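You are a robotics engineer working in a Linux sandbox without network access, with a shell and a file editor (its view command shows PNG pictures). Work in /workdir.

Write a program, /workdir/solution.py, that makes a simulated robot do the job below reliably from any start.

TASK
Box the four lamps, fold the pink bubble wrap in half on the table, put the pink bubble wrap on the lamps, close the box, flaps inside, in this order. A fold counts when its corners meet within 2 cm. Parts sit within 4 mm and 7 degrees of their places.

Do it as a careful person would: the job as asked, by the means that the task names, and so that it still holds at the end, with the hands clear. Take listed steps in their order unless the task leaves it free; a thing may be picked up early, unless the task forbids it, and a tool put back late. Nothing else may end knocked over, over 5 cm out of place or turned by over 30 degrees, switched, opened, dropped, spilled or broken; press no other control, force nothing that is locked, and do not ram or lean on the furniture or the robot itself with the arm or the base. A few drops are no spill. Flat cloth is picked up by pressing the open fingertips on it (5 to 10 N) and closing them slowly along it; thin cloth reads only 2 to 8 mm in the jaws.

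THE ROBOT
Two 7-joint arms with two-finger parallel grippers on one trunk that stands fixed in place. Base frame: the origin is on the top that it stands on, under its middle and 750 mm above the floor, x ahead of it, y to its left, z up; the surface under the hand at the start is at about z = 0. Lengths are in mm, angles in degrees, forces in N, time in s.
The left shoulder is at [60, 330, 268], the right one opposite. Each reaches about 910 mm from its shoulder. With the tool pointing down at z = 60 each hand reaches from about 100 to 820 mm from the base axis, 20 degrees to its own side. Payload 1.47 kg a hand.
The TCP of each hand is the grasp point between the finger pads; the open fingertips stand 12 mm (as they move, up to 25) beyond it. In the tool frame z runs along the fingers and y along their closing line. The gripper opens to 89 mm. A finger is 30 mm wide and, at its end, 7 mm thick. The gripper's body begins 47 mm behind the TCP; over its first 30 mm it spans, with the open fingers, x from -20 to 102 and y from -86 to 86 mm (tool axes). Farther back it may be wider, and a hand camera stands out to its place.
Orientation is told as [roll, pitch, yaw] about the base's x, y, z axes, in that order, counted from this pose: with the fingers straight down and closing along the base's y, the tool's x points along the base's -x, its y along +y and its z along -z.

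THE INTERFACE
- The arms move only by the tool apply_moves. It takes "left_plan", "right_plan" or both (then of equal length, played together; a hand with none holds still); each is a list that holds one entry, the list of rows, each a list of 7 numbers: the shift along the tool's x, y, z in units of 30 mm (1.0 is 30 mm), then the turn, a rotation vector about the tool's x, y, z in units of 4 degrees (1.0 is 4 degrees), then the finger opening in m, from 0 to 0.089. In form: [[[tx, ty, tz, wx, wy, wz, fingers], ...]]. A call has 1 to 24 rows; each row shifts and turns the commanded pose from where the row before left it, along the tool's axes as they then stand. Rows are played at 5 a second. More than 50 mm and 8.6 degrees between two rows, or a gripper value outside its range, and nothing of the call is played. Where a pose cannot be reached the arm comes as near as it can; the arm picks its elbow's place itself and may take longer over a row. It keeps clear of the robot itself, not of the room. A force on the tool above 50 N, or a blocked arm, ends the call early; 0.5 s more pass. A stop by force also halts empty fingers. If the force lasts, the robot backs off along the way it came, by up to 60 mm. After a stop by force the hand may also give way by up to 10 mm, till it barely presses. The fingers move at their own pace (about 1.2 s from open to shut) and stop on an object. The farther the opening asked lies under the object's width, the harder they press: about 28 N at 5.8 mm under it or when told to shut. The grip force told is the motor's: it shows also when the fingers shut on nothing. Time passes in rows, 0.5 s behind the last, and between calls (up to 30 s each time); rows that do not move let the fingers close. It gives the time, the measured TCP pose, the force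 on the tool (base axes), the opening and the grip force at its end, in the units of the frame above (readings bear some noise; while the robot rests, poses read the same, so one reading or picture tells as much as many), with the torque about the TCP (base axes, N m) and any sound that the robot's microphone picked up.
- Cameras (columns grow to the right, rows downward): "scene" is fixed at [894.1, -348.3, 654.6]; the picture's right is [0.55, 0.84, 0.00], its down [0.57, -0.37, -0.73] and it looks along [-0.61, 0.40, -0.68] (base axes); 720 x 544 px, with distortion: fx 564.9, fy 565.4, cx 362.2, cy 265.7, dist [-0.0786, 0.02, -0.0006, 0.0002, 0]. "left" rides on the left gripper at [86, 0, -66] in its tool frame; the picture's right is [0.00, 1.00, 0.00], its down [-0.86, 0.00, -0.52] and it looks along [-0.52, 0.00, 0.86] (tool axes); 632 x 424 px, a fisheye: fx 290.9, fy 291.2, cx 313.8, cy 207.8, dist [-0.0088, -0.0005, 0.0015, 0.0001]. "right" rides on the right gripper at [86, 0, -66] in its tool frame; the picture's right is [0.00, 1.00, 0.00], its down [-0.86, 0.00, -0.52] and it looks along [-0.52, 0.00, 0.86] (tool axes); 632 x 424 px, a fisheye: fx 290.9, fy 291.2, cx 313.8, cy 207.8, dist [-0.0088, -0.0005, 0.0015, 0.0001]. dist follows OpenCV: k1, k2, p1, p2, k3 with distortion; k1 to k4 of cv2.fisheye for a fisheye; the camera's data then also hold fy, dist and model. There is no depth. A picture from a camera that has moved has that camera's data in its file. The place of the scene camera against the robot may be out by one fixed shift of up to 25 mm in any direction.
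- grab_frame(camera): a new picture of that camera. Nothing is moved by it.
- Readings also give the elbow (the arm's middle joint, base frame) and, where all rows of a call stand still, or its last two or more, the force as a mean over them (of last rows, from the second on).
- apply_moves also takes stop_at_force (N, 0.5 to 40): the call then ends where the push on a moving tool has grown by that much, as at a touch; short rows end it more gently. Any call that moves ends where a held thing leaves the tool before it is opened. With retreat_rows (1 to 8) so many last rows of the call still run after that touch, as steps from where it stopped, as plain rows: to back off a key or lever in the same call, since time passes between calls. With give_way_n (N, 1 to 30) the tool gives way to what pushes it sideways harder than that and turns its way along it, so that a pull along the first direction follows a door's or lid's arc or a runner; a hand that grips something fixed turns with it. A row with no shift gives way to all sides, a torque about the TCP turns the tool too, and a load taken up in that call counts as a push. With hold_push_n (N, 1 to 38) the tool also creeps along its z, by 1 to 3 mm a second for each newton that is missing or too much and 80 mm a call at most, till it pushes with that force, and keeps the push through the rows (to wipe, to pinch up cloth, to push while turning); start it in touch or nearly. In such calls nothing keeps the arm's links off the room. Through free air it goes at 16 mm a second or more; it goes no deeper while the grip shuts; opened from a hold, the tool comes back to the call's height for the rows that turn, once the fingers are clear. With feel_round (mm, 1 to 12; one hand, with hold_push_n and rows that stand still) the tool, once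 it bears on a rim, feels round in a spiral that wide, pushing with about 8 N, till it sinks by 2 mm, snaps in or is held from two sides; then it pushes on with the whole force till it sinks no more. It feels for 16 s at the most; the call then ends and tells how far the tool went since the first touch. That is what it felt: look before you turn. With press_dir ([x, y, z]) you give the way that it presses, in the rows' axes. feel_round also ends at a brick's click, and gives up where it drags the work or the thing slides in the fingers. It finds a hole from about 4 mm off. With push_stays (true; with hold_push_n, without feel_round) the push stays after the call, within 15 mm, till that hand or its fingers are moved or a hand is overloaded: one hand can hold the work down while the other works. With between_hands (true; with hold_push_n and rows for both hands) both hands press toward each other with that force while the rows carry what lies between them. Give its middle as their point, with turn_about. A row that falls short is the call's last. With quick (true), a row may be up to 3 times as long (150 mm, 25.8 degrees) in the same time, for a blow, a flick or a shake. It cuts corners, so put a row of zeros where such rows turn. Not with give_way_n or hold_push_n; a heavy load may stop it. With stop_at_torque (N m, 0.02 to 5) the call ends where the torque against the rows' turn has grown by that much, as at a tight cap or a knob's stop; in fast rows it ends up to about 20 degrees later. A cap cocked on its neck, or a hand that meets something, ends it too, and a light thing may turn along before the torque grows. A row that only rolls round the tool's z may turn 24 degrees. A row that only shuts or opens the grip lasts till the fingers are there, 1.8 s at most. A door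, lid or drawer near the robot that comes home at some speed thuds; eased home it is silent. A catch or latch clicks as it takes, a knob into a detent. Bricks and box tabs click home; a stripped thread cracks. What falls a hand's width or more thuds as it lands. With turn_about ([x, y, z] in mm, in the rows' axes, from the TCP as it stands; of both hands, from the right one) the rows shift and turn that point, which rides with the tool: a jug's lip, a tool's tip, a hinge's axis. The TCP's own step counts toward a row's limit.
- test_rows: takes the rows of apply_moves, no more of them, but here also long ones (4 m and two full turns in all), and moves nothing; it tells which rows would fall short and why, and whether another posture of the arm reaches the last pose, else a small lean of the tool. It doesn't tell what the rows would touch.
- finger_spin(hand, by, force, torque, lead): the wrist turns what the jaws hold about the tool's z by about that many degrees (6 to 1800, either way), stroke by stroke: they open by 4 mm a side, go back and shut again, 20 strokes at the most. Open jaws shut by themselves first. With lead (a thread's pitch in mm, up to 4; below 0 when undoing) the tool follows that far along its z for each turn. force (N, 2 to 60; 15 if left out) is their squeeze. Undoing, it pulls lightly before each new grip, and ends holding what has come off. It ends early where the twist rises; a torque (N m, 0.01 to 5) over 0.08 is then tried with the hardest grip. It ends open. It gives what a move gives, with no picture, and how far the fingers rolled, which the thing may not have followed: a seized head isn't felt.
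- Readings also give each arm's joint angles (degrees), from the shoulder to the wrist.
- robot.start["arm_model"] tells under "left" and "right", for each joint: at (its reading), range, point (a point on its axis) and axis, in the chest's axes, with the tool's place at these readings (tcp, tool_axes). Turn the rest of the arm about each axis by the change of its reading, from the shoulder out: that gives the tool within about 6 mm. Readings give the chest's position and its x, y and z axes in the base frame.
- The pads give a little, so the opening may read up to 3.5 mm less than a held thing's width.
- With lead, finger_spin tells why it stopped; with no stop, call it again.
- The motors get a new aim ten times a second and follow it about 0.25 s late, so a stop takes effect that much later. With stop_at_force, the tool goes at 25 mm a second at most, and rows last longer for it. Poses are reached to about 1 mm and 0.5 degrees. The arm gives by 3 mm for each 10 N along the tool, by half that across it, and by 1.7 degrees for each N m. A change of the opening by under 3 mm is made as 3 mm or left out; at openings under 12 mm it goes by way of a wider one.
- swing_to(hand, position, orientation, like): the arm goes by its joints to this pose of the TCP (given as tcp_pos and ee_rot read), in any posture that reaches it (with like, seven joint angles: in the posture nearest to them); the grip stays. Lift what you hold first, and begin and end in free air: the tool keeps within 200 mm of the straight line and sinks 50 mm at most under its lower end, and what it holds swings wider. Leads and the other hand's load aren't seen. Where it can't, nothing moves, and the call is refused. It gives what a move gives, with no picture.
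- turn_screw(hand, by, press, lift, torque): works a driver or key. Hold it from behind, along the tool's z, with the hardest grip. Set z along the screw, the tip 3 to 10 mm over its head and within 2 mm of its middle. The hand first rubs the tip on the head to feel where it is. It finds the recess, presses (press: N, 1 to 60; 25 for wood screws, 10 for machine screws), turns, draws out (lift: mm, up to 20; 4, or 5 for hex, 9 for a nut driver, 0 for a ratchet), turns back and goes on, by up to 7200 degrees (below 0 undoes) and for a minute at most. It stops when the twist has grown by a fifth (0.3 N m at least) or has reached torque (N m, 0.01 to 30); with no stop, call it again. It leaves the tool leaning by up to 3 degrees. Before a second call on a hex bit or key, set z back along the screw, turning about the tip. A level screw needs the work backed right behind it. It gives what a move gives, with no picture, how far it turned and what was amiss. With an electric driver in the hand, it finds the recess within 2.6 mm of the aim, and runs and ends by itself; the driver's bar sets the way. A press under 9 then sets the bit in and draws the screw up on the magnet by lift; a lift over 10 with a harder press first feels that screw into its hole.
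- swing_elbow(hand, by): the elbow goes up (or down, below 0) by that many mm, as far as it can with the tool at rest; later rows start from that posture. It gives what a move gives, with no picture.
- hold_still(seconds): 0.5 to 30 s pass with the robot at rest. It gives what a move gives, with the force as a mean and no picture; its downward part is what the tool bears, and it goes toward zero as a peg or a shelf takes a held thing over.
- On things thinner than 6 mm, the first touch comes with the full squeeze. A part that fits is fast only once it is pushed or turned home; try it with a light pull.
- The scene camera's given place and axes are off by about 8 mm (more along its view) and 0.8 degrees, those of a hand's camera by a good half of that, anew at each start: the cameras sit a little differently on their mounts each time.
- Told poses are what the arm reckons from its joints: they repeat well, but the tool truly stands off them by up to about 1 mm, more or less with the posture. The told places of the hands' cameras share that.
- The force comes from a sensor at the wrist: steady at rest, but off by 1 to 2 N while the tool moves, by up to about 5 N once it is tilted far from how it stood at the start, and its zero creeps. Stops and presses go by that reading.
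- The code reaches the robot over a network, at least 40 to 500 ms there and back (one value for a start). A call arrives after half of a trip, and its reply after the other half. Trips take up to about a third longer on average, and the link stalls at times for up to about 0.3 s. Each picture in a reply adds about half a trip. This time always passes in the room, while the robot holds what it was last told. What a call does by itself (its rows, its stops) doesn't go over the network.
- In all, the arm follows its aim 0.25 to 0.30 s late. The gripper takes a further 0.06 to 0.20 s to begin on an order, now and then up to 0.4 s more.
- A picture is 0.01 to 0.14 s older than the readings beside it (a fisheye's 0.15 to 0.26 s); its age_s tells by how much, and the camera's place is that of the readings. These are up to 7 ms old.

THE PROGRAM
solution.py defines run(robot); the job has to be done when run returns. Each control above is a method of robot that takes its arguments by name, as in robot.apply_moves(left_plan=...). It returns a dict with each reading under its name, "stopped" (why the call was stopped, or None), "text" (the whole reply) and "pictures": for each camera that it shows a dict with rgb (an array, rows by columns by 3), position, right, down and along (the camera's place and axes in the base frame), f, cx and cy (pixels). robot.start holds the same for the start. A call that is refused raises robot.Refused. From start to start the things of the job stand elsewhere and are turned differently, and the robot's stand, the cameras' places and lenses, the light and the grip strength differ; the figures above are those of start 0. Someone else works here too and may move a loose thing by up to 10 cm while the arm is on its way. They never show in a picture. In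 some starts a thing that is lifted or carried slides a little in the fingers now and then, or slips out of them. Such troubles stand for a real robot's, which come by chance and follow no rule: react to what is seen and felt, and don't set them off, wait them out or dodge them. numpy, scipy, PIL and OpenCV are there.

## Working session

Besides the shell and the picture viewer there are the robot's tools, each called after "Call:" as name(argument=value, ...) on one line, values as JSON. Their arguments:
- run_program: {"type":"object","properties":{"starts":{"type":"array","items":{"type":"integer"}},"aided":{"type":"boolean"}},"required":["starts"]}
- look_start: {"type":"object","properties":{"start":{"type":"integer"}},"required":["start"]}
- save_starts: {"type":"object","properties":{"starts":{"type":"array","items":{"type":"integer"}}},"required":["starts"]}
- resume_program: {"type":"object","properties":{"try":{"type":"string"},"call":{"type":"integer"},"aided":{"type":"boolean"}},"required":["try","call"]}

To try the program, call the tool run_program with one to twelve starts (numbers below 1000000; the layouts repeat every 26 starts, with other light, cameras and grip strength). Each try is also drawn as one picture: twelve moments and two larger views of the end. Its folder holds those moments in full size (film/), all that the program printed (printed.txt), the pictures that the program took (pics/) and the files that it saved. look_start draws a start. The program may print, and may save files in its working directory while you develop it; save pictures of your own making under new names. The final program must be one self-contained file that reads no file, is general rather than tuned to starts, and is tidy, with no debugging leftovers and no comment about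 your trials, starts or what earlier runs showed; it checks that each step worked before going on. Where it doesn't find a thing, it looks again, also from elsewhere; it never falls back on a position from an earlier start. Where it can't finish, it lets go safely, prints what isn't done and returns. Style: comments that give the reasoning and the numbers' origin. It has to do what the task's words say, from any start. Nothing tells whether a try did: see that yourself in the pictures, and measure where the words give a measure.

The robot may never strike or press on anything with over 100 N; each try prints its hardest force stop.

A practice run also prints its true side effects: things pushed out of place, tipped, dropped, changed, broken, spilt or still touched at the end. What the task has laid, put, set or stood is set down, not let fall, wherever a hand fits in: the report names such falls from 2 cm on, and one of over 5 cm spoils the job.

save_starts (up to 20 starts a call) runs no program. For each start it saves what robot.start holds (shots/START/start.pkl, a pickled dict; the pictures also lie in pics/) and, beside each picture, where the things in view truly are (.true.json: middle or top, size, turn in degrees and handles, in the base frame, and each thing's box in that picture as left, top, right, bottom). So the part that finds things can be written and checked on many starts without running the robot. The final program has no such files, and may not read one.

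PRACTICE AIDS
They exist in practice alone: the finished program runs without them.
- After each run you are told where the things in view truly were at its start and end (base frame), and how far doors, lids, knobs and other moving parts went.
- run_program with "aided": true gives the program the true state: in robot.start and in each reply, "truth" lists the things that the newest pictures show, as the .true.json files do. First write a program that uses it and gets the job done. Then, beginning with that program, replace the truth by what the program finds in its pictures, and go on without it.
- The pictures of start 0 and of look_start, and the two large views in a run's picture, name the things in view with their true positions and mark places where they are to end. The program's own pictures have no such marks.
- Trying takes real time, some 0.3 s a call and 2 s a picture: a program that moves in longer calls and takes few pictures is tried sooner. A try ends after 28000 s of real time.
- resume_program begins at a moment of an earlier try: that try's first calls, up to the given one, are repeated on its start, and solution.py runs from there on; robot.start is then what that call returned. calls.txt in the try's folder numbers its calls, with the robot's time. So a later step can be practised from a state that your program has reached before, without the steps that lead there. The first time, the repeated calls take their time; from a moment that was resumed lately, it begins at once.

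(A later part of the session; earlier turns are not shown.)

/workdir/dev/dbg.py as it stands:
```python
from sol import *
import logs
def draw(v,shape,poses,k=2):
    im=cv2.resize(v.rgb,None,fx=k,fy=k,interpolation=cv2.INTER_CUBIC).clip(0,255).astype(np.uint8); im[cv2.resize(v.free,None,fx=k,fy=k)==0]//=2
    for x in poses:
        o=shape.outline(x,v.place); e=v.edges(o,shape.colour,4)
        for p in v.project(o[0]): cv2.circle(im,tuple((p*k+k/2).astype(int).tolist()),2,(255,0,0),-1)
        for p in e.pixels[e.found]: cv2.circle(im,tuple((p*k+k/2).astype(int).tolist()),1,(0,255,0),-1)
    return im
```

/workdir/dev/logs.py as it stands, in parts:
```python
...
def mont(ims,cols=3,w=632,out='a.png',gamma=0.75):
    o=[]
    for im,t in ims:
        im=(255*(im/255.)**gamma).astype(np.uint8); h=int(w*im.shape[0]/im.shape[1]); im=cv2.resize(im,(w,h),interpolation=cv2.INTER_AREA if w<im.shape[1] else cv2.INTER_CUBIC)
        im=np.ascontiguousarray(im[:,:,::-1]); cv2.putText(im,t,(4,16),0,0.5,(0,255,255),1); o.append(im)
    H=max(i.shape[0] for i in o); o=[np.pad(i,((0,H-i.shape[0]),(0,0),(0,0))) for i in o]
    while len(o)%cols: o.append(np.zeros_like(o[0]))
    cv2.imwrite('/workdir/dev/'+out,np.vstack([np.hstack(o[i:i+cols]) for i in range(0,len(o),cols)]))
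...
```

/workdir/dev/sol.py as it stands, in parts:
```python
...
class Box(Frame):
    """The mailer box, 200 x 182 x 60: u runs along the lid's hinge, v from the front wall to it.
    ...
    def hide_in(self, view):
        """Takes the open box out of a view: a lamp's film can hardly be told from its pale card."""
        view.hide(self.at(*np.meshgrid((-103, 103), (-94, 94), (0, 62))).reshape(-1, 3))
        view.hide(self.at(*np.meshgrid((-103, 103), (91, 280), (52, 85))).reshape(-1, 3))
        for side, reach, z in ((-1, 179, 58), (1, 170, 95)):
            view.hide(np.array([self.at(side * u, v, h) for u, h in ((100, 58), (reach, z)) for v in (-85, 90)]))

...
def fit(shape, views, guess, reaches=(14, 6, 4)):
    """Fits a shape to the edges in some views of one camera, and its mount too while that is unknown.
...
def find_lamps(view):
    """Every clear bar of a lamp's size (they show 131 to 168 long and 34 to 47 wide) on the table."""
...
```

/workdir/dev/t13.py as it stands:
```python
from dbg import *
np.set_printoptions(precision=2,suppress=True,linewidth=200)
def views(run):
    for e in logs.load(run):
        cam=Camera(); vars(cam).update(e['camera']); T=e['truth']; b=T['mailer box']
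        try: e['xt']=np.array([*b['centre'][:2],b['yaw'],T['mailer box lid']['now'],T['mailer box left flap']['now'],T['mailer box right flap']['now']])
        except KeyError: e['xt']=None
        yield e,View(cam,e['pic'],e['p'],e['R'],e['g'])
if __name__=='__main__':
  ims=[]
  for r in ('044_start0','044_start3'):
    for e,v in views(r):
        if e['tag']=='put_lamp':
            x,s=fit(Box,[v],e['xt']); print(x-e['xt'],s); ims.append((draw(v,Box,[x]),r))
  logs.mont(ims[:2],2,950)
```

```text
truly, at the end (base frame, mm): mailer box middle [482.0, -77.0, 30.0], turned -1.0 degrees; long wrapped lamp middle [553.0, -76.0, 24.0], turned 2.0 degrees; short wrapped lamp middle [462.0, -76.0, 24.0], turned -3.0 degrees; long wrapped lamp middle [510.0, -75.0, 24.0], turned -2.0 degrees; long wrapped lamp middle [411.0, -70.0, 24.0], turned -1.0 degrees; pink bubble wrap middle [478.0, -73.0, 49.0], its own corners [[386.0, -126.0, 43.0], [398.0, -142.0, 45.0], [562.0, -139.0, 50.0], [548.0, -154.0, 45.0]], 49% lying open; table top [350.0, 50.0, 0.0], turned -90.0 degrees; lamps top [482.0, -77.0, 45.0], turned -1.0 degrees; parcel scale tare button middle [238.0, 591.0, 19.0], slid to -0.0 (shut 0.0, open 2.0); parcel scale middle [345.0, 665.0, 9.0], turned -90.0 degrees; white weighing tray middle [295.0, 358.0, 13.0], turned -90.0 degrees; green pass sticker middle [250.0, 451.0, 1.0], turned -90.0 degrees; green pass sticker middle [300.0, 455.0, 1.0], turned -80.0 degrees; sticker sheet middle [300.0, 455.0, 0.0], turned -86.0 degrees; green pass sticker middle [350.0, 458.0, 1.0], turned -70.0 degrees; mailer box left flap middle [419.0, -73.0, 60.0], turned to 2.0 degrees (shut 0.0, open 180.0)
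truly, parts that move: mailer box lid turns from 0 (shut) to 180 (open) degrees: 180.9 at the start, 0.3 to 187.6 on the way, 19.4 at the end; mailer box left flap turns from 0 (shut) to 180 (open) degrees: 180.1 at the start, -0 to 180.6 on the way, 2 at the end; mailer box tuck flap turns from 90 (shut) to 0 (open) degrees: 68 at the start, 5.8 to 68 on the way, 21.1 at the end; mailer box right flap turns from 0 (shut) to 180 (open) degrees: 152.1 at the start, -0 to 152.6 on the way, 2 at the end; parcel scale tare button slides from 0 (shut) to 2 (open) mm: -0 at the start, -0 to -0 on the way, -0 at the end
Could not close the box: swing_to was refused: it found no way there; nothing moved
Could not close the box: the open box is not to be seen
Not done: close the box

start 9: the program ran to its end; ended at 593 s after 318 calls; force stops 0; side effects: none; picture: runs/048_start9/film.png
truly, at the start (base frame, mm): mailer box middle [296.0, -216.0, 30.0], turned -95.0 degrees; long wrapped lamp middle [280.0, 202.0, 21.0], turned -91.0 degrees; short wrapped lamp middle [310.0, 130.0, 21.0], turned -88.0 degrees; long wrapped lamp middle [307.0, 63.0, 21.0], turned -88.0 degrees; long wrapped lamp middle [345.0, -4.0, 21.0], turned -88.0 degrees; pink bubble wrap middle [540.0, 65.0, 2.0], its own corners [[458.0, 220.0, 2.0], [457.0, -90.0, 3.0], [622.0, -90.0, 2.0], [623.0, 220.0, 2.0]], 100% lying open; table top [350.0, 0.0, 0.0], turned -90.0 degrees; lamps top [296.0, -216.0, 45.0], turned -95.0 degrees; mailer box lid middle [475.0, -233.0, 60.0], turned to 180.9 degrees (shut 0.0, open 180.0); mailer box left flap middle [311.0, -80.0, 58.0], turned to 180.1 degrees (shut 0.0, open 180.0); mailer box tuck flap middle [568.0, -241.0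, 74.0], turned to 68.0 degrees (shut 90.0, open 0.0); mailer box right flap middle [286.0, -349.0, 76.0], turned to 152.1 degrees (shut 0.0, open 180.0); white weighing tray middle [295.0, 308.0, 13.0], turned -90.0 degrees; green pass sticker middle [350.0, 408.0, 1.0], turned -70.0 degrees; green pass sticker middle [300.0, 405.0, 1.0], turned -80.0 degrees; sticker sheet middle [300.0, 405.0, 0.0], turned -86.0 degrees
truly, at the end (base frame, mm): mailer box middle [481.0, -124.0, 30.0], turned -1.0 degrees; long wrapped lamp middle [553.0, -123.0, 24.0], turned 3.0 degrees; short wrapped lamp middle [463.0, -124.0, 24.0], turned -2.0 degrees; long wrapped lamp middle [510.0, -123.0, 24.0], turned -1.0 degrees; long wrapped lamp middle [410.0, -120.0, 24.0], turned 0.0 degrees; pink bubble wrap middle [478.0, -119.0, 49.0], its own corners [[386.0, -176.0, 43.0], [398.0, -190.0, 46.0], [563.0, -185.0, 50.0], [549.0, -200.0, 45.0]], 49% lying open; table top [350.0, 0.0, 0.0], turned -90.0 degrees; lamps top [481.0, -124.0, 45.0], turned -1.0 degrees; parcel scale tare button middle [238.0, 541.0, 19.0], slid to -0.0 (shut 0.0, open 2.0); parcel scale middle [345.0, 615.0, 9.0], turned -90.0 degrees; white weighing tray middle [295.0, 308.0, 13.0], turned -90.0 degrees; green pass sticker middle [250.0, 401.0, 1.0], turned -90.0 degrees; green pass sticker middle [300.0, 405.0, 1.0], turned -80.0 degrees; sticker sheet middle [300.0, 405.0, 0.0], turned -86.0 degrees; mailer box left flap middle [418.0, -121.0, 60.0], turned to 2.0 degrees (shut 0.0, open 180.0); green pass sticker middle [350.0, 408.0, 1.0], turned -70.0 degrees
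truly, parts that move: mailer box lid turns from 0 (shut) to 180 (open) degrees: 180.9 at the start, 0.3 to 187.2 on the way, 19.5 at the end; mailer box left flap turns from 0 (shut) to 180 (open) degrees: 180.1 at the start, -0 to 180.6 on the way, 2 at the end; mailer box tuck flap turns from 90 (shut) to 0 (open) degrees: 68 at the start, 7.8 to 68 on the way, 20.4 at the end; mailer box right flap turns from 0 (shut) to 180 (open) degrees: 152.1 at the start, -0 to 152.6 on the way, 2 at the end; parcel scale tare button slides from 0 (shut) to 2 (open) mm: -0 at the start, -0 to -0 on the way, -0 at the end; print key slides from 0 (shut) to 3 (open) mm: -0 at the start, -0 to -0 on the way, -0 at the end
Could not close the box: swing_to was refused: it found no way there; nothing moved
Could not close the box: the open box is not to be seen
Not done: close the box

start 17: the program ran to its end; ended at 436 s after 232 calls; force stops 0; side effects: none; picture: runs/048_start17/film.png
truly, at the start (base frame, mm): mailer box middle [308.0, -190.0, 30.0], turned -4.0 degrees; long wrapped lamp middle [290.0, 257.0, 21.0], turned -88.0 degrees; short wrapped lamp middle [310.0, 180.0, 21.0], turned -88.0 degrees; long wrapped lamp middle [276.0, 110.0, 21.0], turned -85.0 degrees; long wrapped lamp middle [216.0, 10.0, 21.0], turned -84.0 degrees; pink bubble wrap middle [540.0, 115.0, 2.0], its own corners [[458.0, 270.0, 2.0], [458.0, -40.0, 3.0], [622.0, -40.0, 2.0], [622.0, 270.0, 2.0]], 100% lying open; table top [350.0, 50.0, 0.0], turned -90.0 degrees; lamps top [308.0, -190.0, 45.0], turned -4.0 degrees; mailer box right flap middle [441.0, -197.0, 76.0], turned to 152.1 degrees (shut 0.0, open 180.0); mailer box lid middle [322.0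, -10.0, 60.0], turned to 180.9 degrees (shut 0.0, open 180.0); mailer box tuck flap middle [328.0, 83.0, 74.0], turned to 68.0 degrees (shut 90.0, open 0.0); white weighing tray middle [295.0, 358.0, 13.0], turned -90.0 degrees; mailer box left flap middle [172.0, -177.0, 58.0], turned to 180.1 degrees (shut 0.0, open 180.0); green pass sticker middle [350.0, 459.0, 1.0], turned -70.0 degrees; marker pen middle [460.0, 470.0, 9.0], turned -70.0 degrees; green pass sticker middle [300.0, 455.0, 1.0], turned -80.0 degrees
truly, at the end (base frame, mm): mailer box middle [500.0, -212.0, 30.0], turned -90.0 degrees; long wrapped lamp middle [503.0, -284.0, 24.0], turned -86.0 degrees; short wrapped lamp middle [310.0, 180.0, 21.0], turned -88.0 degrees; long wrapped lamp middle [503.0, -240.0, 24.0], turned -89.0 degrees; long wrapped lamp middle [506.0, -141.0, 24.0], turned -90.0 degrees; pink bubble wrap middle [540.0, 115.0, 2.0], its own corners [[458.0, 270.0, 2.0], [458.0, -40.0, 3.0], [622.0, -40.0, 2.0], [622.0, 270.0, 2.0]], 100% lying open; table top [350.0, 50.0, 0.0], turned -90.0 degrees; lamps top [500.0, -212.0, 45.0], turned -90.0 degrees; white weighing tray middle [295.0, 358.0, 13.0], turned -90.0 degrees; green pass sticker middle [250.0, 451.0, 1.0], turned -90.0 degrees; green pass sticker middle [300.0, 455.0, 1.0], turned -80.0 degrees; sticker sheet middle [300.0, 455.0, 0.0], turned -86.0 degrees; green pass sticker middle [350.0, 459.0, 1.0], turned -70.0 degrees; parcel scale tare button middle [237.0, 591.0, 19.0], slid to -0.0 (shut 0.0, open 2.0); marker pen middle [460.0, 470.0, 9.0], turned -70.0 degrees; parcel scale middle [345.0, 665.0, 9.0], turned -90.0 degrees
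truly, parts that move: mailer box right flap turns from 0 (shut) to 180 (open) degrees: 152.1 at the start, 152.1 to 152.4 on the way, 152.4 at the end; mailer box lid turns from 0 (shut) to 180 (open) degrees: 180.9 at the start, 180.9 to 186.6 on the way, 186.6 at the end; mailer box tuck flap turns from 90 (shut) to 0 (open) degrees: 68 at the start, 67.9 to 68 on the way, 67.9 at the end; mailer box left flap turns from 0 (shut) to 180 (open) degrees: 180.1 at the start, 180.1 to 180.5 on the way, 180.5 at the end; parcel scale tare button slides from 0 (shut) to 2 (open) mm: -0 at the start, -0 to -0 on the way, -0 at the end
Could not box the four lamps: the lamp is no longer where it was seen
Could not box the four lamps: the lamp is no longer where it was seen
Could not box the four lamps: the lamp is no longer where it was seen
Could not box the four lamps: the lamp is no longer where it was seen
Could not box the four lamps: the lamp is no longer where it was seen
Could not box the four lamps: the lamp is no longer where it was seen
Could not box the four lamps: the lamp is no longer where it was seen
Not done: box the four lamps; fold the wrap in half; put the wrap on the lamps; close the box

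start 19: the program ran to its end; ended at 461 s after 290 calls; force stops 1, the hardest at 78 N; side effects: none; picture: runs/048_start19/film.png
truly, at the start (base frame, mm): mailer box middle [389.0, -183.0, 30.0], turned -36.0 degrees; long wrapped lamp middle [320.0, 247.0, 21.0], turned -91.0 degrees; short wrapped lamp middle [310.0, 180.0, 21.0], turned -88.0 degrees; long wrapped lamp middle [344.0, 110.0, 21.0], turned -85.0 degrees; long wrapped lamp middle [255.0, 21.0, 21.0], turned -77.0 degrees; pink bubble wrap middle [540.0, 115.0, 2.0], its own corners [[458.0, 270.0, 2.0], [458.0, -40.0, 3.0], [622.0, -40.0, 2.0], [623.0, 270.0, 2.0]], 100% lying open; table top [350.0, 50.0, 0.0], turned -90.0 degrees; lamps top [389.0, -183.0, 45.0], turned -36.0 degrees; mailer box right flap middle [499.0, -259.0, 76.0], turned to 152.3 degrees (shut 0.0, open 180.0); mailer box lid middle [494.0, -38.0, 53.0], turned to 185.6 degrees (shut 0.0, open 180.0); mailer box left flap middle [280.0, -102.0, 49.0], turned to 194.3 degrees (shut 0.0, open 180.0); white weighing tray middle [295.0, 358.0, 13.0], turned -90.0 degrees; marker pen middle [460.0, 470.0, 9.0], turned -70.0 degrees; mailer box tuck flap middle [549.0, 39.0, 59.0], turned to 68.0 degrees (shut 90.0, open 0.0); green pass sticker middle [350.0, 458.0, 1.0], turned -70.0 degrees; green pass sticker middle [300.0, 455.0, 1.0], turned -80.0 degrees
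truly, at the end (base frame, mm): mailer box middle [476.0, -81.0, 30.0], turned -2.0 degrees; long wrapped lamp middle [548.0, -82.0, 24.0], turned 0.0 degrees; short wrapped lamp middle [460.0, -79.0, 24.0], turned -3.0 degrees; long wrapped lamp middle [505.0, -81.0, 24.0], turned -3.0 degrees; long wrapped lamp middle [406.0, -73.0, 24.0], turned -2.0 degrees; pink bubble wrap middle [481.0, -72.0, 53.0], its own corners [[399.0, -139.0, 41.0], [401.0, -144.0, 44.0], [566.0, -129.0, 50.0], [564.0, -147.0, 45.0]], 48% lying open; table top [350.0, 50.0, 0.0], turned -90.0 degrees; lamps top [476.0, -81.0, 45.0], turned -2.0 degrees; mailer box left flap middle [407.0, -76.0, 80.0], turned to 34.8 degrees (shut 0.0, open 180.0); mailer box right flap middle [544.0, -82.0, 77.0], turned to 30.0 degrees (shut 0.0, open 180.0); mailer box tuck flap middle [487.0, 189.0, 29.0], turned to 69.0 degrees (shut 90.0, open 0.0); mailer box lid middle [483.0, 95.0, 38.0], turned to 195.0 degrees (shut 0.0, open 180.0); marker pen middle [460.0, 470.0, 9.0], turned -70.0 degrees; white weighing tray middle [295.0, 358.0, 13.0], turned -90.0 degrees; green pass sticker middle [350.0, 458.0, 1.0], turned -70.0 degrees; green pass sticker middle [300.0, 455.0, 1.0], turned -80.0 degrees
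truly, parts that move: mailer box right flap turns from 0 (shut) to 180 (open) degrees: 152.3 at the start, -0 to 152.8 on the way, 30 at the end; mailer box lid turns from 0 (shut) to 180 (open) degrees: 185.6 at the start, 185.6 to 195 on the way, 195 at the end; mailer box left flap turns from 0 (shut) to 180 (open) degrees: 194.3 at the start, -0 to 194.8 on the way, 34.8 at the end; mailer box tuck flap turns from 90 (shut) to 0 (open) degrees: 68 at the start, 67.8 to 69 on the way, 69 at the end; parcel scale tare button slides from 0 (shut) to 2 (open) mm: -0 at the start, -0 to -0 on the way, -0 at the end
Could not close the box: a hand fell short of its aim
Could not lift the hands clear: a hand fell short of its aim
  STOP 285 stopped in row 9 (left hand): the force on the tool passed its limit at 78 N (the readings are from after the stop); the commanded pose is now the mea
Could not close the box: stopped in row 9 (left hand): the force on the tool passed its limit at 78 N (the readings are from after the stop); the commanded pose is now the measured one
Not done: close the box

start 20: the program ran to its end; ended at 561 s after 308 calls; force stops 0; side effects: none; picture: runs/048_start20/film.png
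truly, at the start (base frame, mm): mailer box middle [243.0, -55.0, 30.0], turned -100.0 degrees; long wrapped lamp middle [299.0, 357.0, 21.0], turned -93.0 degrees; short wrapped lamp middle [244.0, 281.0, 21.0], turned -97.0 degrees; long wrapped lamp middle [304.0, 208.0, 21.0], turned -91.0 degrees; long wrapped lamp middle [299.0, 113.0, 21.0], turned -85.0 degrees; pink bubble wrap middle [490.0, 215.0, 2.0], its own corners [[408.0, 370.0, 2.0], [408.0, 60.0, 3.0], [573.0, 60.0, 2.0], [573.0, 370.0, 2.0]], 100% lying open; table top [300.0, 150.0, 0.0], turned -90.0 degrees; lamps top [243.0, -55.0, 45.0], turned -100.0 degrees; mailer box left flap middle [269.0, 80.0, 58.0], turned to 180.1 degrees (shut 0.0, open 180.0); mailer box lid middle [421.0, -85.0, 60.0], turned to 180.9 degrees (shut 0.0, open 180.0); mailer box tuck flap middle [513.0, -101.0, 74.0], turned to 68.0 degrees (shut 90.0, open 0.0); marker pen middle [410.0, 570.0, 9.0], turned -70.0 degrees; green pass sticker middle [300.0, 558.0, 1.0], turned -70.0 degrees; white weighing tray middle [245.0, 458.0, 13.0], turned -90.0 degrees; green pass sticker middle [250.0, 555.0, 1.0], turned -80.0 degrees; sticker sheet middle [250.0, 555.0, 0.0], turned -86.0 degrees
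truly, at the end (base frame, mm): mailer box middle [480.0, 23.0, 30.0], turned -1.0 degrees; long wrapped lamp middle [552.0, 23.0, 24.0], turned 1.0 degrees; short wrapped lamp middle [462.0, 23.0, 24.0], turned -3.0 degrees; long wrapped lamp middle [509.0, 24.0, 24.0], turned -2.0 degrees; long wrapped lamp middle [408.0, 29.0, 24.0], turned 3.0 degrees; pink bubble wrap middle [475.0, 25.0, 49.0], its own corners [[388.0, -36.0, 42.0], [391.0, -44.0, 46.0], [556.0, -42.0, 50.0], [552.0, -56.0, 45.0]], 49% lying open; table top [300.0, 150.0, 0.0], turned -90.0 degrees; lamps top [480.0, 23.0, 45.0], turned -1.0 degrees; green pass sticker middle [250.0, 555.0, 1.0], turned -80.0 degrees; sticker sheet middle [250.0, 555.0, 0.0], turned -86.0 degrees; parcel scale tare button middle [188.0, 691.0, 19.0], slid to -0.0 (shut 0.0, open 2.0); green pass sticker middle [300.0, 558.0, 1.0], turned -70.0 degrees; green pass sticker middle [200.0, 551.0, 1.0], turned -90.0 degrees; white weighing tray middle [245.0, 458.0, 13.0], turned -90.0 degrees; marker pen middle [410.0, 570.0, 9.0], turned -70.0 degrees; parcel scale middle [295.0, 765.0, 9.0], turned -90.0 degrees
truly, parts that move: mailer box left flap turns from 0 (shut) to 180 (open) degrees: 180.1 at the start, -0 to 180.6 on the way, 2 at the end; mailer box lid turns from 0 (shut) to 180 (open) degrees: 180.9 at the start, 0.3 to 186.5 on the way, 19.3 at the end; mailer box tuck flap turns from 90 (shut) to 0 (open) degrees: 68 at the start, 7.7 to 68 on the way, 17.6 at the end; parcel scale tare button slides from 0 (shut) to 2 (open) mm: -0 at the start, -0 to -0 on the way, -0 at the end; mailer box right flap turns from 0 (shut) to 180 (open) degrees: 152.1 at the start, -0 to 152.6 on the way, 2 at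 the end; print key slides from 0 (shut) to 3 (open) mm: -0 at the start, -0 to -0 on the way, -0 at the end
Could not close the box: swing_to was refused: it found no way there; nothing moved
Could not close the box: swing_to was refused: it found no way there; nothing moved
Not done: close the box

start 24: the program ran to its end; ended at 628 s after 298 calls; force stops 0; side effects: none; picture: runs/048_start24/film.png
truly, at the start (base frame, mm): mailer box middle [333.0, -185.0, 30.0], turned -94.0 degrees; long wrapped lamp middle [291.0, 263.0, 21.0], turned -88.0 degrees; short wrapped lamp middle [287.0, 175.0, 21.0], turned -91.0 degrees; long wrapped lamp middle [346.0, 112.0, 21.0], turned -93.0 degrees; long wrapped lamp middle [351.0, 9.0, 21.0], turned -119.0 degrees; pink bubble wrap middle [540.0, 115.0, 2.0], its own corners [[458.0, 270.0, 2.0], [458.0, -40.0, 3.0], [622.0, -40.0, 2.0], [623.0, 270.0, 2.0]], 100% lying open; table top [350.0, 50.0, 0.0], turned -90.0 degrees; lamps top [333.0, -185.0, 45.0], turned -94.0 degrees; mailer box lid middle [513.0, -197.0, 60.0], turned to 180.9 degrees (shut 0.0, open 180.0); mailer box left flap middle [345.0, -49.0, 58.0], turned to 180.1 degrees (shut 0.0, open 180.0); mailer box tuck flap middle [606.0, -203.0, 74.0], turned to 68.0 degrees (shut 90.0, open 0.0); mailer box right flap middle [327.0, -318.0, 76.0], turned to 152.1 degrees (shut 0.0, open 180.0); white weighing tray middle [295.0, 358.0, 13.0], turned -90.0 degrees; green pass sticker middle [350.0, 458.0, 1.0], turned -70.0 degrees; marker pen middle [460.0, 470.0, 9.0], turned -70.0 degrees; green pass sticker middle [300.0, 455.0, 1.0], turned -80.0 degrees
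truly, at the end (base frame, mm): mailer box middle [482.0, -67.0, 30.0], turned -1.0 degrees; long wrapped lamp middle [553.0, -67.0, 24.0], turned 2.0 degrees; short wrapped lamp middle [461.0, -67.0, 24.0], turned -8.0 degrees; long wrapped lamp middle [510.0, -67.0, 24.0], turned -1.0 degrees; long wrapped lamp middle [411.0, -59.0, 24.0], turned -2.0 degrees; pink bubble wrap middle [485.0, -60.0, 49.0], its own corners [[404.0, -126.0, 42.0], [405.0, -135.0, 46.0], [569.0, -118.0, 50.0], [569.0, -134.0, 46.0]], 49% lying open; table top [350.0, 50.0, 0.0], turned -90.0 degrees; lamps top [482.0, -67.0, 45.0], turned -1.0 degrees; parcel scale tare button middle [238.0, 591.0, 19.0], slid to -0.0 (shut 0.0, open 2.0); parcel scale middle [345.0, 665.0, 9.0], turned -90.0 degrees; white weighing tray middle [295.0, 350.0, 13.0], turned -90.0 degrees; green pass sticker middle [250.0, 451.0, 1.0], turned -90.0 degrees; green pass sticker middle [300.0, 455.0, 1.0], turned -80.0 degrees; sticker sheet middle [300.0, 455.0, 0.0], turned -86.0 degrees; green pass sticker middle [350.0, 458.0, 1.0], turned -70.0 degrees; mailer box left flap middle [419.0, -63.0, 60.0], turned to 2.0 degrees (shut 0.0, open 180.0)
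truly, parts that move: mailer box lid turns from 0 (shut) to 180 (open) degrees: 180.9 at the start, 0.4 to 186.2 on the way, 19.3 at the end; mailer box left flap turns from 0 (shut) to 180 (open) degrees: 180.1 at the start, -0 to 180.2 on the way, 2 at the end; mailer box tuck flap turns from 90 (shut) to 0 (open) degrees: 68 at the start, 8.9 to 68 on the way, 17.6 at the end; mailer box right flap turns from 0 (shut) to 180 (open) degrees: 152.1 at the start, -0 to 152.7 on the way, 2 at the end; parcel scale tare button slides from 0 (shut) to 2 (open) mm: -0 at the start, -0 to -0 on the way, -0 at the end; print key slides from 0 (shut) to 3 (open) mm: -0 at the start, -0 to -0 on the way, -0 at the end
Could not close the box: swing_to was refused: it found no way there; nothing moved
Could not close the box: the open box is not to be seen
Not done: close the box
```

```bash
cd /workdir/runs; for d in 048_*; do echo "== $d $(grep VARY $d/notes.txt)"; grep -E "^ *(see_fold|even_edges|note|lay_in_box|fold_flap|lower_lid|tuck_in)" $d/notes.txt | sed -E 's/ +/ /g; s/[0-9]+-[0-9]+ t[0-9]+//; s/boxerr \[[^]]*\]//; s/\(-?[0-9]+,-?[0-9]+,[0-9]+\)//g; s/wrap top[0-9]+//; s/\[[0-9. -]{1,}\]//; s/ +/ /g' | awk '{k=$1; if(k=="fold_flap"){n++; if(n==1)next}; if(k=="even_edges"||k=="lower_lid")next; print}' | sed -E 's/le[0-9].*//; s/w8[0-9.]+//; s/in box//' | tr '\n' '|' ; echo; done
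```

```text
== 048_start0 VARY skew 8.0 out 0.3
 see_fold w69.5 dx-1 dy-8 rot+12 gaps 14 5| see_fold  dx+0 dy+8 rot+16 gaps 5 18| see_fold  dx+0 dy+8 rot+16 gaps 5 18| note ['down'] dx+9 dy-4 rot+26 gaps 21 13  c(5,-1) yaw-3 | lay_in_box dx+4 dy+4 rot+23 gaps 10 17  c(3,0) yaw-4 | fold_flap dx-2 dy+6 rot+20 gaps 6 18  c(-4,2) yaw-3 | tuck_in dx+0 dy+4 rot+22 gaps 9 17  c(-4,2) yaw-4 |
== 048_start1 VARY skew 3.0 out 0.3
 see_fold w69.6 dx+11 dy-3 rot+20 gaps 18 14| see_fold  dx+13 dy+7 rot+24 gaps 16 23| see_fold  dx+13 dy+7 rot+24 gaps 16 23| note ['down'] dx+16 dy-4 rot+32 gaps 28 21  c(0,0) yaw-6 | lay_in_box dx+16 dy-0 rot+29 gaps 23 21  c(1,2) yaw-6 | fold_flap dx+11 dy+5 rot+28 gaps 16 23  c(-4,5) yaw-8 | tuck_in dx+12 dy+2 rot+30 gaps 20 21  c(-4,7) yaw-7 |
== 048_start17 VARY skew 3.0 out 0.3

== 048_start19 VARY skew 8.0 out 0.3
 see_fold w70.6 dx-0 dy+6 rot+11 gaps 5 13| see_fold w70.6 dx-0 dy+6 rot+11 gaps 5 13| note ['down'] dx+4 dy-6 rot+19 gaps 17 8  c(5,1) yaw0 | lay_in_box dx+3 dy+4 rot+19 gaps 7 16  c(6,5) yaw-1 | fold_flap dx-2 dy+5 rot+16 gaps 5 15  c(3,8) yaw0 |
== 048_start2 VARY skew 3.0 out 0.3
 see_fold w70.6 dx+11 dy+4 rot+20 gaps 14 18| see_fold  dx+12 dy+8 rot+23 gaps 15 24| see_fold  dx+12 dy+8 rot+23 gaps 15 24| note ['down'] dx+18 dy-3 rot+34 gaps 30 23  c(0,0) yaw-6 | lay_in_box dx+17 dy+4 rot+31 gaps 22 26  c(1,3) yaw-5 | fold_flap dx+9 dy+10 rot+25 gaps 12 24  c(-5,7) yaw-6 | tuck_in dx+9 dy+8 rot+23 gaps 12 22  c(-5,7) yaw-6 |
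== 048_start20 VARY skew 8.0 out 0.3
 see_fold w70.5 dx+1 dy+6 rot+15 gaps 6 14| see_fold  dx+0 dy+9 rot+18 gaps 5 19| see_fold  dx+0 dy+9 rot+18 gaps 5 19| note ['down'] dx+6 dy-6 rot+21 gaps 18 9  c(1,-5) yaw-4 | lay_in_box dx+6 dy+4 rot+20 gaps 9 17  c(1,-2) yaw-5 | fold_flap dx+2 dy+6 rot+21 gaps 7 18  c(-5,0) yaw-6 | tuck_in dx+3 dy+4 rot+21 gaps 9 15  c(-5,1) yaw-5 |
== 048_start24 VARY skew 8.0 out 0.0
 see_fold w69.9 dx+0 dy+4 rot+15 gaps 6 13| see_fold w69.9 dx+0 dy+4 rot+15 gaps 6 13| note ['down'] dx+2 dy-4 rot+19 gaps 16 7  c(6,3) yaw-1 | lay_in_box dx+2 dy+2 rot+22 gaps 11 14  c(6,4) yaw-1 | fold_flap dx-2 dy+4 rot+19 gaps 7 16  c(2,6) yaw0 | tuck_in dx+0 dy+4 rot+23 gaps 10 16  c(2,7) yaw-1 |
== 048_start4 VARY skew 3.0 out 0.3
 see_fold w70.3 dx+16 dy+6 rot+25 gaps 19 24| see_fold  dx+16 dy+8 rot+27 gaps 19 26| see_fold  dx+16 dy+8 rot+27 gaps 19 26| note ['down'] dx+16 dy-6 rot+27 gaps 26 18  c(-3,-3) yaw-6 | lay_in_box dx+16 dy+1 rot+26 gaps 21 22  c(-1,0) yaw-6 | fold_flap dx+6 dy+6 rot+18 gaps 9 18  c(-5,3) yaw-7 | tuck_in dx+8 dy+4 rot+20 gaps 11 17  c(-4,3) yaw-7 |
== 048_start5 VARY skew 8.0 out 0.0
 see_fold w69.7 dx-8 dy-10 rot+3 gaps 14 12| see_fold  dx-4 dy+9 rot+10 gaps 8 16| see_fold  dx-4 dy+9 rot+10 gaps 8 16| note ['down'] dx+2 dy-5 rot+18 gaps 15 7  c(3,-5) yaw-3 | lay_in_box dx-5 dy+4 rot+14 gaps 8 14  c(3,0) yaw-4 | fold_flap dx-5 dy+6 rot+17 gaps 8 17  c(-3,2) yaw-2 | tuck_in dx-4 dy+4 rot+18 gaps 8 16  c(-2,4) yaw-3 |
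== 048_start7 VARY skew 3.0 out 0.3
 see_fold w70.4 dx+12 dy-0 rot+21 gaps 18 17| see_fold  dx+14 dy+6 rot+26 gaps 17 24| see_fold  dx+14 dy+6 rot+26 gaps 17 24| note ['down'] dx+18 dy-4 rot+29 gaps 27 21  c(-1,-3) yaw-5 | lay_in_box dx+16 dy+4 rot+28 gaps 20 25  c(-1,0) yaw-6 | fold_flap dx+6 dy+6 rot+20 gaps 9 18  c(-6,7) yaw-7 | tuck_in dx+8 dy+5 rot+22 gaps 12 18  c(-5,6) yaw-6 |
== 048_start8 VARY skew 3.0 out 0.3
 see_fold w69.8 dx+9 dy-4 rot+17 gaps 16 11| see_fold  dx+10 dy+6 rot+22 gaps 14 21| see_fold  dx+10 dy+6 rot+22 gaps 14 21| note ['down'] dx+14 dy-5 rot+26 gaps 25 16  c(0,-1) yaw-4 | lay_in_box dx+14 dy+0 rot+27 gaps 21 20  c(1,1) yaw-5 | fold_flap dx+12 dy+4 rot+29 gaps 17 23  c(-4,3) yaw-7 | tuck_in dx+12 dy+2 rot+30 gaps 20 21  c(-4,3) yaw-8 |
== 048_start9 VARY skew 3.0 out 0.0
 see_fold w70.0 dx+8 dy-16 rot+17 gaps 27 12| see_fold  dx+12 dy+8 rot+23 gaps 15 24| see_fold  dx+12 dy+8 rot+23 gaps 15 24| note ['down'] dx+18 dy-4 rot+29 gaps 28 21  c(0,0) yaw-4 | lay_in_box dx+19 dy+2 rot+31 gaps 25 26  c(1,2) yaw-4 | fold_flap dx+11 dy+6 rot+26 gaps 15 23  c(-4,4) yaw-7 | tuck_in dx+12 dy+2 rot+28 gaps 19 21  c(-3,4) yaw-7 |
```

```bash
cd /workdir/runs; tail -12 048_start0/notes.txt | cut -c1-250; grep -n "def tuck\|def close\|def lid\|def shut" 043_start4/solution.py 040_start12/solution.py; 
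```

```text
  fold_flap 258-265 t448  wrap top76 dx-2 dy+6 rot+20 gaps 6 18 in box c(-4,2) yaw-3 (-86,-62,41) (-87,-66,45) (77,-55,50) (79,-73,44) boxerr [ 0.6  0.7 -0.1] le36 li186 ri35 tu68
  see_box 265-269 t452 [479.7 -76.2   0.1 185.7 181.2 153.3] boxerr [0.7 0.8 0.1] le36 li186 ri35 tu68 170(72,3,24) 134(-17,0,24) 171(29,2,24) 158(-71,5,24)
  flap_is_in 269-269 t452 True wrap top76 dx-2 dy+6 rot+20 gaps 6 18 in box c(-4,2) yaw-3 (-86,-62,41) (-87,-66,45) (77,-55,50) (79,-73,44) boxerr [0.7 0.8 0.1] le36 li186 ri35 tu68
  flap_is_in 269-269 t452 True wrap top76 dx-2 dy+6 rot+20 gaps 6 18 in box c(-4,2) yaw-3 (-86,-62,41) (-87,-66,45) (77,-55,50) (79,-73,44) boxerr [0.7 0.8 0.1] le36 li186 ri35 tu68
  lower_lid 269-278 t476  wrap top58 dx+0 dy+4 rot+19 gaps 7 15 in box c(-4,2) yaw-3 (-86,-62,42) (-87,-68,46) (78,-58,50) (78,-73,45) boxerr [0.7 0.8 0.1] le2 li13 ri2 tu68
  tuck_in 278-288 t556  wrap top58 dx+0 dy+4 rot+22 gaps 9 17 in box c(-4,2) yaw-4 (-87,-61,42) (-86,-69,46) (78,-56,50) (78,-73,45) boxerr [ 0.7 -4.2  0.1] le2 li19 ri2 tu20
    see_lid 288 SETBACK swing_to was refused: it found no way there; nothing moved
  close_box 244 SETBACK swing_to was refused: it found no way there; nothing moved
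let_go 294-297 t569  wrap top58 dx+0 dy+4 rot+22 gaps 9 17 in box c(-4,2) yaw-4 (-87,-61,42) (-86,-69,46) (78,-56,50) (78,-73,45) boxerr [ 0.7 -4.2  0.1] le2 li19 ri2 tu20
    see_box 297 SETBACK the open box is not to be seen
  close_box 297 SETBACK the open box is not to be seen
let_go 306-308 t580  wrap top58 dx+0 dy+4 rot+22 gaps 9 17 in box c(-4,2) yaw-4 (-87,-61,42) (-86,-69,46) (78,-56,50) (78,-73,45) boxerr [-158.7  211.5    6.3] le2 li19 ri2 tu20
043_start4/solution.py:244:def lidpts(b):
043_start4/solution.py:248:def lidrod(b,ll=40):
043_start4/solution.py:271:def tuck(b,t1=30,t2=40):
043_start4/solution.py:394:def tuck(b,t1=30,t2=30):
040_start12/solution.py:244:def lidpts(b):
040_start12/solution.py:248:def lidrod(b,ll=40):
040_start12/solution.py:271:def tuck(b,t1=30,t2=40):
```

```bash
cd /workdir/runs; sed -n 244,290p 043_start4/solution.py | cut -c1-260; echo ......; sed -n 394,420p 043_start4/solution.py | cut -c1-260; tail -14 043_start4/printed.txt | cut -c1-150
```

```text
def lidpts(b):
    c,u,v=b.boxframe(); H=c+v*91+Z*62
    e=lambda th:-v*cosd(th)+Z*sind(th)
    return c,u,v,H,e
def lidrod(b,ll=40):
    c,u,v,H,e=lidpts(b)
    RL=lean(v,ll)@down(heading(v)); zt=RL[:,2]; xt=RL[:,0]
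    def at(th):
        n=-e(th-90)
        if th>90+ll: t=H+e(th)*176+zt*16-xt*16.5
        elif th>ll: t=H+e(th)*160+n*1.5-xt*15
        else: t=H+e(th)*np.interp(th,[12,ll],[150,130])+n*1.5+xt*15
        return t-zt*tip(0)
    return RL,at
def lower(b,thold=10):
    c,u,v,H,e=lidpts(b)
    RR=lean(-v,45)@down(heading(v))
    low=lambda R,g: (R[:,2]*tip(g)+R[:,0]*15*np.sign(-R[2,0]))
    g=80; q=c-v*72-low(RR,g); RL,at=lidrod(b); zt=RL[:,2]
    p=at(188.5)
    swing(b,'left',p+v*40+Z*170,RL)
    b.play({'right':b.poses('right',[(q+Z*130,RR,g),(q+Z*115,None,g)]),'left':b.poses('left',[(p+v*25+Z*60,None,0,4),(p+v*25,None,0,3),(p,None,0,2)])}); b.boxst('ready'); wst(b)
    b.go('right',(q+Z*68,),step=12); b.go('right',(q+Z*58,),step=3); hold(b,thold); b.boxst('held %s'%b.force('right')); wst(b)
    b.go('left',*[(at(t),) for t in np.linspace(188.5,35,22)[1:]],step=25); b.boxst('lid35')
    b.go('right',(b.p['right']+Z*6,),(b.p['right']+Z*8-v*60,),step=15)
    RL,at=lidrod(b)
    b.go('left',*[(at(t),) for t in (28,20,14,12.2)]); b.boxst('lid12 %s'%b.force('left'))
def tuck(b,t1=30,t2=40):
    c,u,v,H,e=lidpts(b); RR=lean(-v,55)@down(heading(v)); g=80
    lead=RR[:,2]*tip(g)+RR[:,0]*15*np.sign(RR[2,0])
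    Q=lambda vv,z: c+v*vv+Z*z-lead
    RL,at=lidrod(b)
    b.go('right',(Q(-135,106),RR))
    b.go('left',(at(4),),step=6)
    b.go('left',(at(-2),),step=2,stop_at_force=2); b.boxst('flat %s'%b.force('left')); hold(b,t1)
    b.go('left',(at(12.2),),step=12); b.boxst('bent')
    R=[(Q(a,z),RR,g) for a,z in ((-110,106),(-104,103),(-102,95),(-99,88),(-94,81),(-89,76),(-84,73),(-84,73),(-84,73),(-84,73),(-105,73),(-125,73),(-125,73))]
    L=[(at(a),RL,0) for a in (12.2,)*7+(10.3,7.7,6.2,3.9,1.7,0)]
    b.play({'right':R,'left':L}); b.boxst('in %s'%b.force('left')); p=b.p['left'].copy()
    for t in (t2/2,t2/2): hold(b,t)
    b.go('left',(p+Z*28,),step=1.5); b.go('left',(p+Z*90,)); b.boxst('free')
    hold(b,15); b.boxst('later')
    if 'pink bubble wrap' in b.truth: wbox(b,'END')
import copy
LOG=[]
def snap(b,h,tag):
    b.look(h); LOG.append(dict(tag=tag,cam=h,truth=copy.deepcopy(b.truth),seen=[t['name'] for t in (b.rep['truth']['things'] if isinstance(b.rep['truth'],dict) else b.rep['truth'])],p=b.pos(h) if h!='scene' else None,R=b.ori(h) if h!='scene' else None,g=b.widt
......
def tuck(b,t1=30,t2=30):
    c,u,v,H,e=lidpts(b); RR=lean(-v,55)@down(heading(v)); g=80
    lead=RR[:,2]*tip(g)+RR[:,0]*15*np.sign(RR[2,0])
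    Q=lambda vv,z: c+v*vv+Z*z-lead
    RL,at=lidrod(b)
    b.go('right',(Q(-135,106),RR))
    b.go('left',(at(4),),step=6)
    b.go('left',(at(-2),),step=2,stop_at_force=2); snap(b,'right','flat'); hold(b,t1)
    b.go('left',(at(12.2),),step=12); b.boxst('bent')
    R=[(Q(a,z),RR,g) for a,z in ((-110,106),(-104,103),(-102,95),(-99,88),(-94,81),(-89,76),(-84,73),(-84,73),(-84,73),(-84,73),(-105,73),(-125,73),(-125,73))]
    L=[(at(a),RL,0) for a in (12.2,)*7+(10.3,7.7,6.2,3.9,1.7,0)]
    b.play({'right':R,'left':L}); p=b.p['left'].copy(); snap(b,'right','in')
    hold(b,t2)
    b.go('left',(p+Z*28,),step=1.5); b.go('left',(p+Z*90,))
    b.go('right',(Q(-150,200),)); park(b,['left'])
    view(b,'right','shutfront',c+Z*50,280,90,45); view(b,'right','shutside',c+Z*50,280,180,45); b.boxst('later'); wst(b,'END')
def run(robot):
    b=Bot(robot); y0=Y0(b); b.take=lambda rep,f=b.take: f({k:v for k,v in rep.items() if k!='heard' or 'crack' in str(v)})
    view(b,'left','survey',[420,260,0],520,180,0); view(b,'right','survey',[380,-170,0],520,180,0)
    park(b,['left'])
    drag(b,[((430,y0-230),None),((430,y0-230),-90),((500,y0-265),-90)],g=40)
    calib(b,'right'); boxview(b,'right','empty'); boxview(b,'right','empty2',110); park(b,['right']); calib(b,'left'); view(b,'left','lamps',[310,y0+80,0],420,180,0)
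    lamps(b,{894:3,1025:-3,796:5,413:-5}.get(key(robot),0)); lampst(b); park(b,['right'])
    fold(b); park(b,['left'])
    drag(b,[((480,y0-225),-90),((400,y0-120),0)]); boxview(b,'right','atF'); park(b,['right'])
    regrip(b); inbox(b); c,u,v=b.boxframe(); view(b,'right','inbox',c+Z*55-v*20,200,90,40); b.go('right',(b.p['right']-v*60+Z*30,))
    pin(b); flap(b,1,True); flap(b,-1,False); wst(b,'FLAPS')
start top86 z 45 47 46 40 yaw-4 d (12, -7) (11, 17) gaps 15 22
   own (-87, -60) (-75, -68) (90, -56) (77, -73) outline (83, 65) (-82, 63) (-87, -60) (77, -73)
 free top83 z 46 46 47 41 yaw-10 d (19, -8) (16, 25) gaps 22 31
 free top73 z 46 49 46 40 yaw-6 d (7, -5) (6, 14) gaps 10 17
  HEARD thud, thud 329.5
HELD top56 z 46 49 46 41 yaw-6 d (7, -7) (6, 10) gaps 11 14
 BOX 400 31 -1 le-0.0 li184.7 ri-0.0 tu67.8
lid35 BOX 400 31 -1 le-0.0 li35.3 ri-0.0 tu67.9
lid4 BOX 400 31 -1 le1.2 li4.2 ri1.2 tu67.9
lid top57 z 46 49 46 41 yaw-6 d (7, -7) (6, 10) gaps 11 14
   own (-88, -53) (-80, -61) (84, -59) (76, -69) outline (84, 75) (-81, 79) (-80, -61) (76, -69)
```

```bash
cd /workdir/dev; grep -E "see_lamps|pick_lamp|put_lamp" ../runs/048_start17/notes.txt | cut -c1-200 | head -16; grep -h "put_lamp" ../runs/048_*/notes.txt | awk '{printf "%s ", $6}'; echo; grep -h "SETBACK" ../runs/048_*/notes.txt | grep -v "close_box\|see_lid\|see_box" | awk '{$2="";print}' | sort | uniq -c; cat > t21.py <<'E'
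from t13 import *
ims=[]
for e,v in views('048_start17'):
    if e['tag']=='pick_lamp': last=(e,v)
    if e['tag']=='see_lamps': sl=(e,v)
for e,v in (sl,last):
    t=e['truth']['lamp134']; Box(e['xt']).hide_in(v)
    g=find_lamps(v)[0] if e is sl[0] else g
    x,s=fit(Lamp,[v],g,reaches=(24,14,6)); print(x,s,t['centre'],t['yaw']); ims.append((draw(v,Lamp,[x]),e['tag']))
for r in ('048_start0','048_start9'):
    ims+=[(v.rgb.astype(np.uint8),r) for e,v in views(r) if e['tag']=='see_lid'][:1]
logs.mont(ims,2,800)
E
python3 t21.py
```

```text
  see_lamps 63-66 t121 [275.6 109.8   5.4 164.2  33.9] [309.9 178.8   3.1 127.5  38.5] [215.8  10.1   5.6 150.4  46.1] [291.4 255.4   1.7 163.3  47.9]
  pick_lamp 66-73 t138 right [290.  256.8   1.4 166.6  45.6] w47.6 f13.1
  put_lamp 73-80 t154 u57 high 4 170(56,2,24)
  see_lamps 84-87 t163 [275.7 109.8   5.4 164.2  33.9] [310.  178.9   3.  127.5  38.5] [216.9  10.2   5.3 148.4  46.3]
  pick_lamp 87-94 t178 right [215.2   8.7   5.1 153.9  44.8] w48.4 f15.2
  put_lamp 94-101 t193 u-57 high 4 170(57,3,24) 158(-57,4,24)
  see_lamps 114-117 t223 [275.9 110.1   5.4 164.   33.8] [310.1 179.    3.2 127.5  38.3]
  pick_lamp 117-124 t238 right [275.6 109.7   5.  167.1  34.4] w36.0 f10.3
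  put_lamp 124-131 t253 u7 high 4 170(71,3,24) 171(8,2,24) 158(-70,5,24)
  see_lamps 144-147 t283 [309.9 178.9   3.2 127.3  38.3] [278.8 324.    0.3 166.6  40.6]
    pick_lamp 147 SETBACK the lamp is no longer where it was seen
  see_lamps 157-160 t308 [310.3 179.1   3.2 127.5  38.2] [279.  323.8   0.1 166.5  40.6]
    pick_lamp 160 SETBACK the lamp is no longer where it was seen
  see_lamps 170-173 t330 [310.2 179.    3.  127.5  38.2] [279.  323.7   0.  166.5  40.6]
    pick_lamp 173 SETBACK the lamp is no longer where it was seen
  see_lamps 183-186 t353 [309.6 179.2   3.2 127.5  38.3] [277.9 323.8   0.1 165.1  40.6]
4 4 4 20 4 4 4 21 4 4 4 4 4 4 21 4 4 4 21 4 4 4 20 10 4 4 19 4 4 4 21 4 4 4 18 27 4 4 20 4 4 4 19 4 4 4 19 
      7 box_lamps  SETBACK the lamp is no longer where it was seen
      1 let_go  SETBACK a hand fell short of its aim
      1 lower_lid  SETBACK a hand fell short of its aim
      1 lower_lid  SETBACK stopped in row 10 (left hand): the force on the tool passed its limit at 50 N (the readings are from after the stop); the commanded pose is now the measured one
      1 lower_lid  SETBACK stopped in row 9 (left hand): the force on the tool passed its limit at 78 N (the readings are from after the stop); the commanded pose is now the measured one
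      7 pick_lamp  SETBACK the lamp is no longer where it was seen
[310.12 179.21   3.17 127.29  38.19  20.  ] 1.0 [310.0, 180.0, 21.0] -88.0
[308.79 180.47   1.84 128.42  47.89  20.  ] 0.96875 [310.0, 180.0, 21.0] -88.0
```

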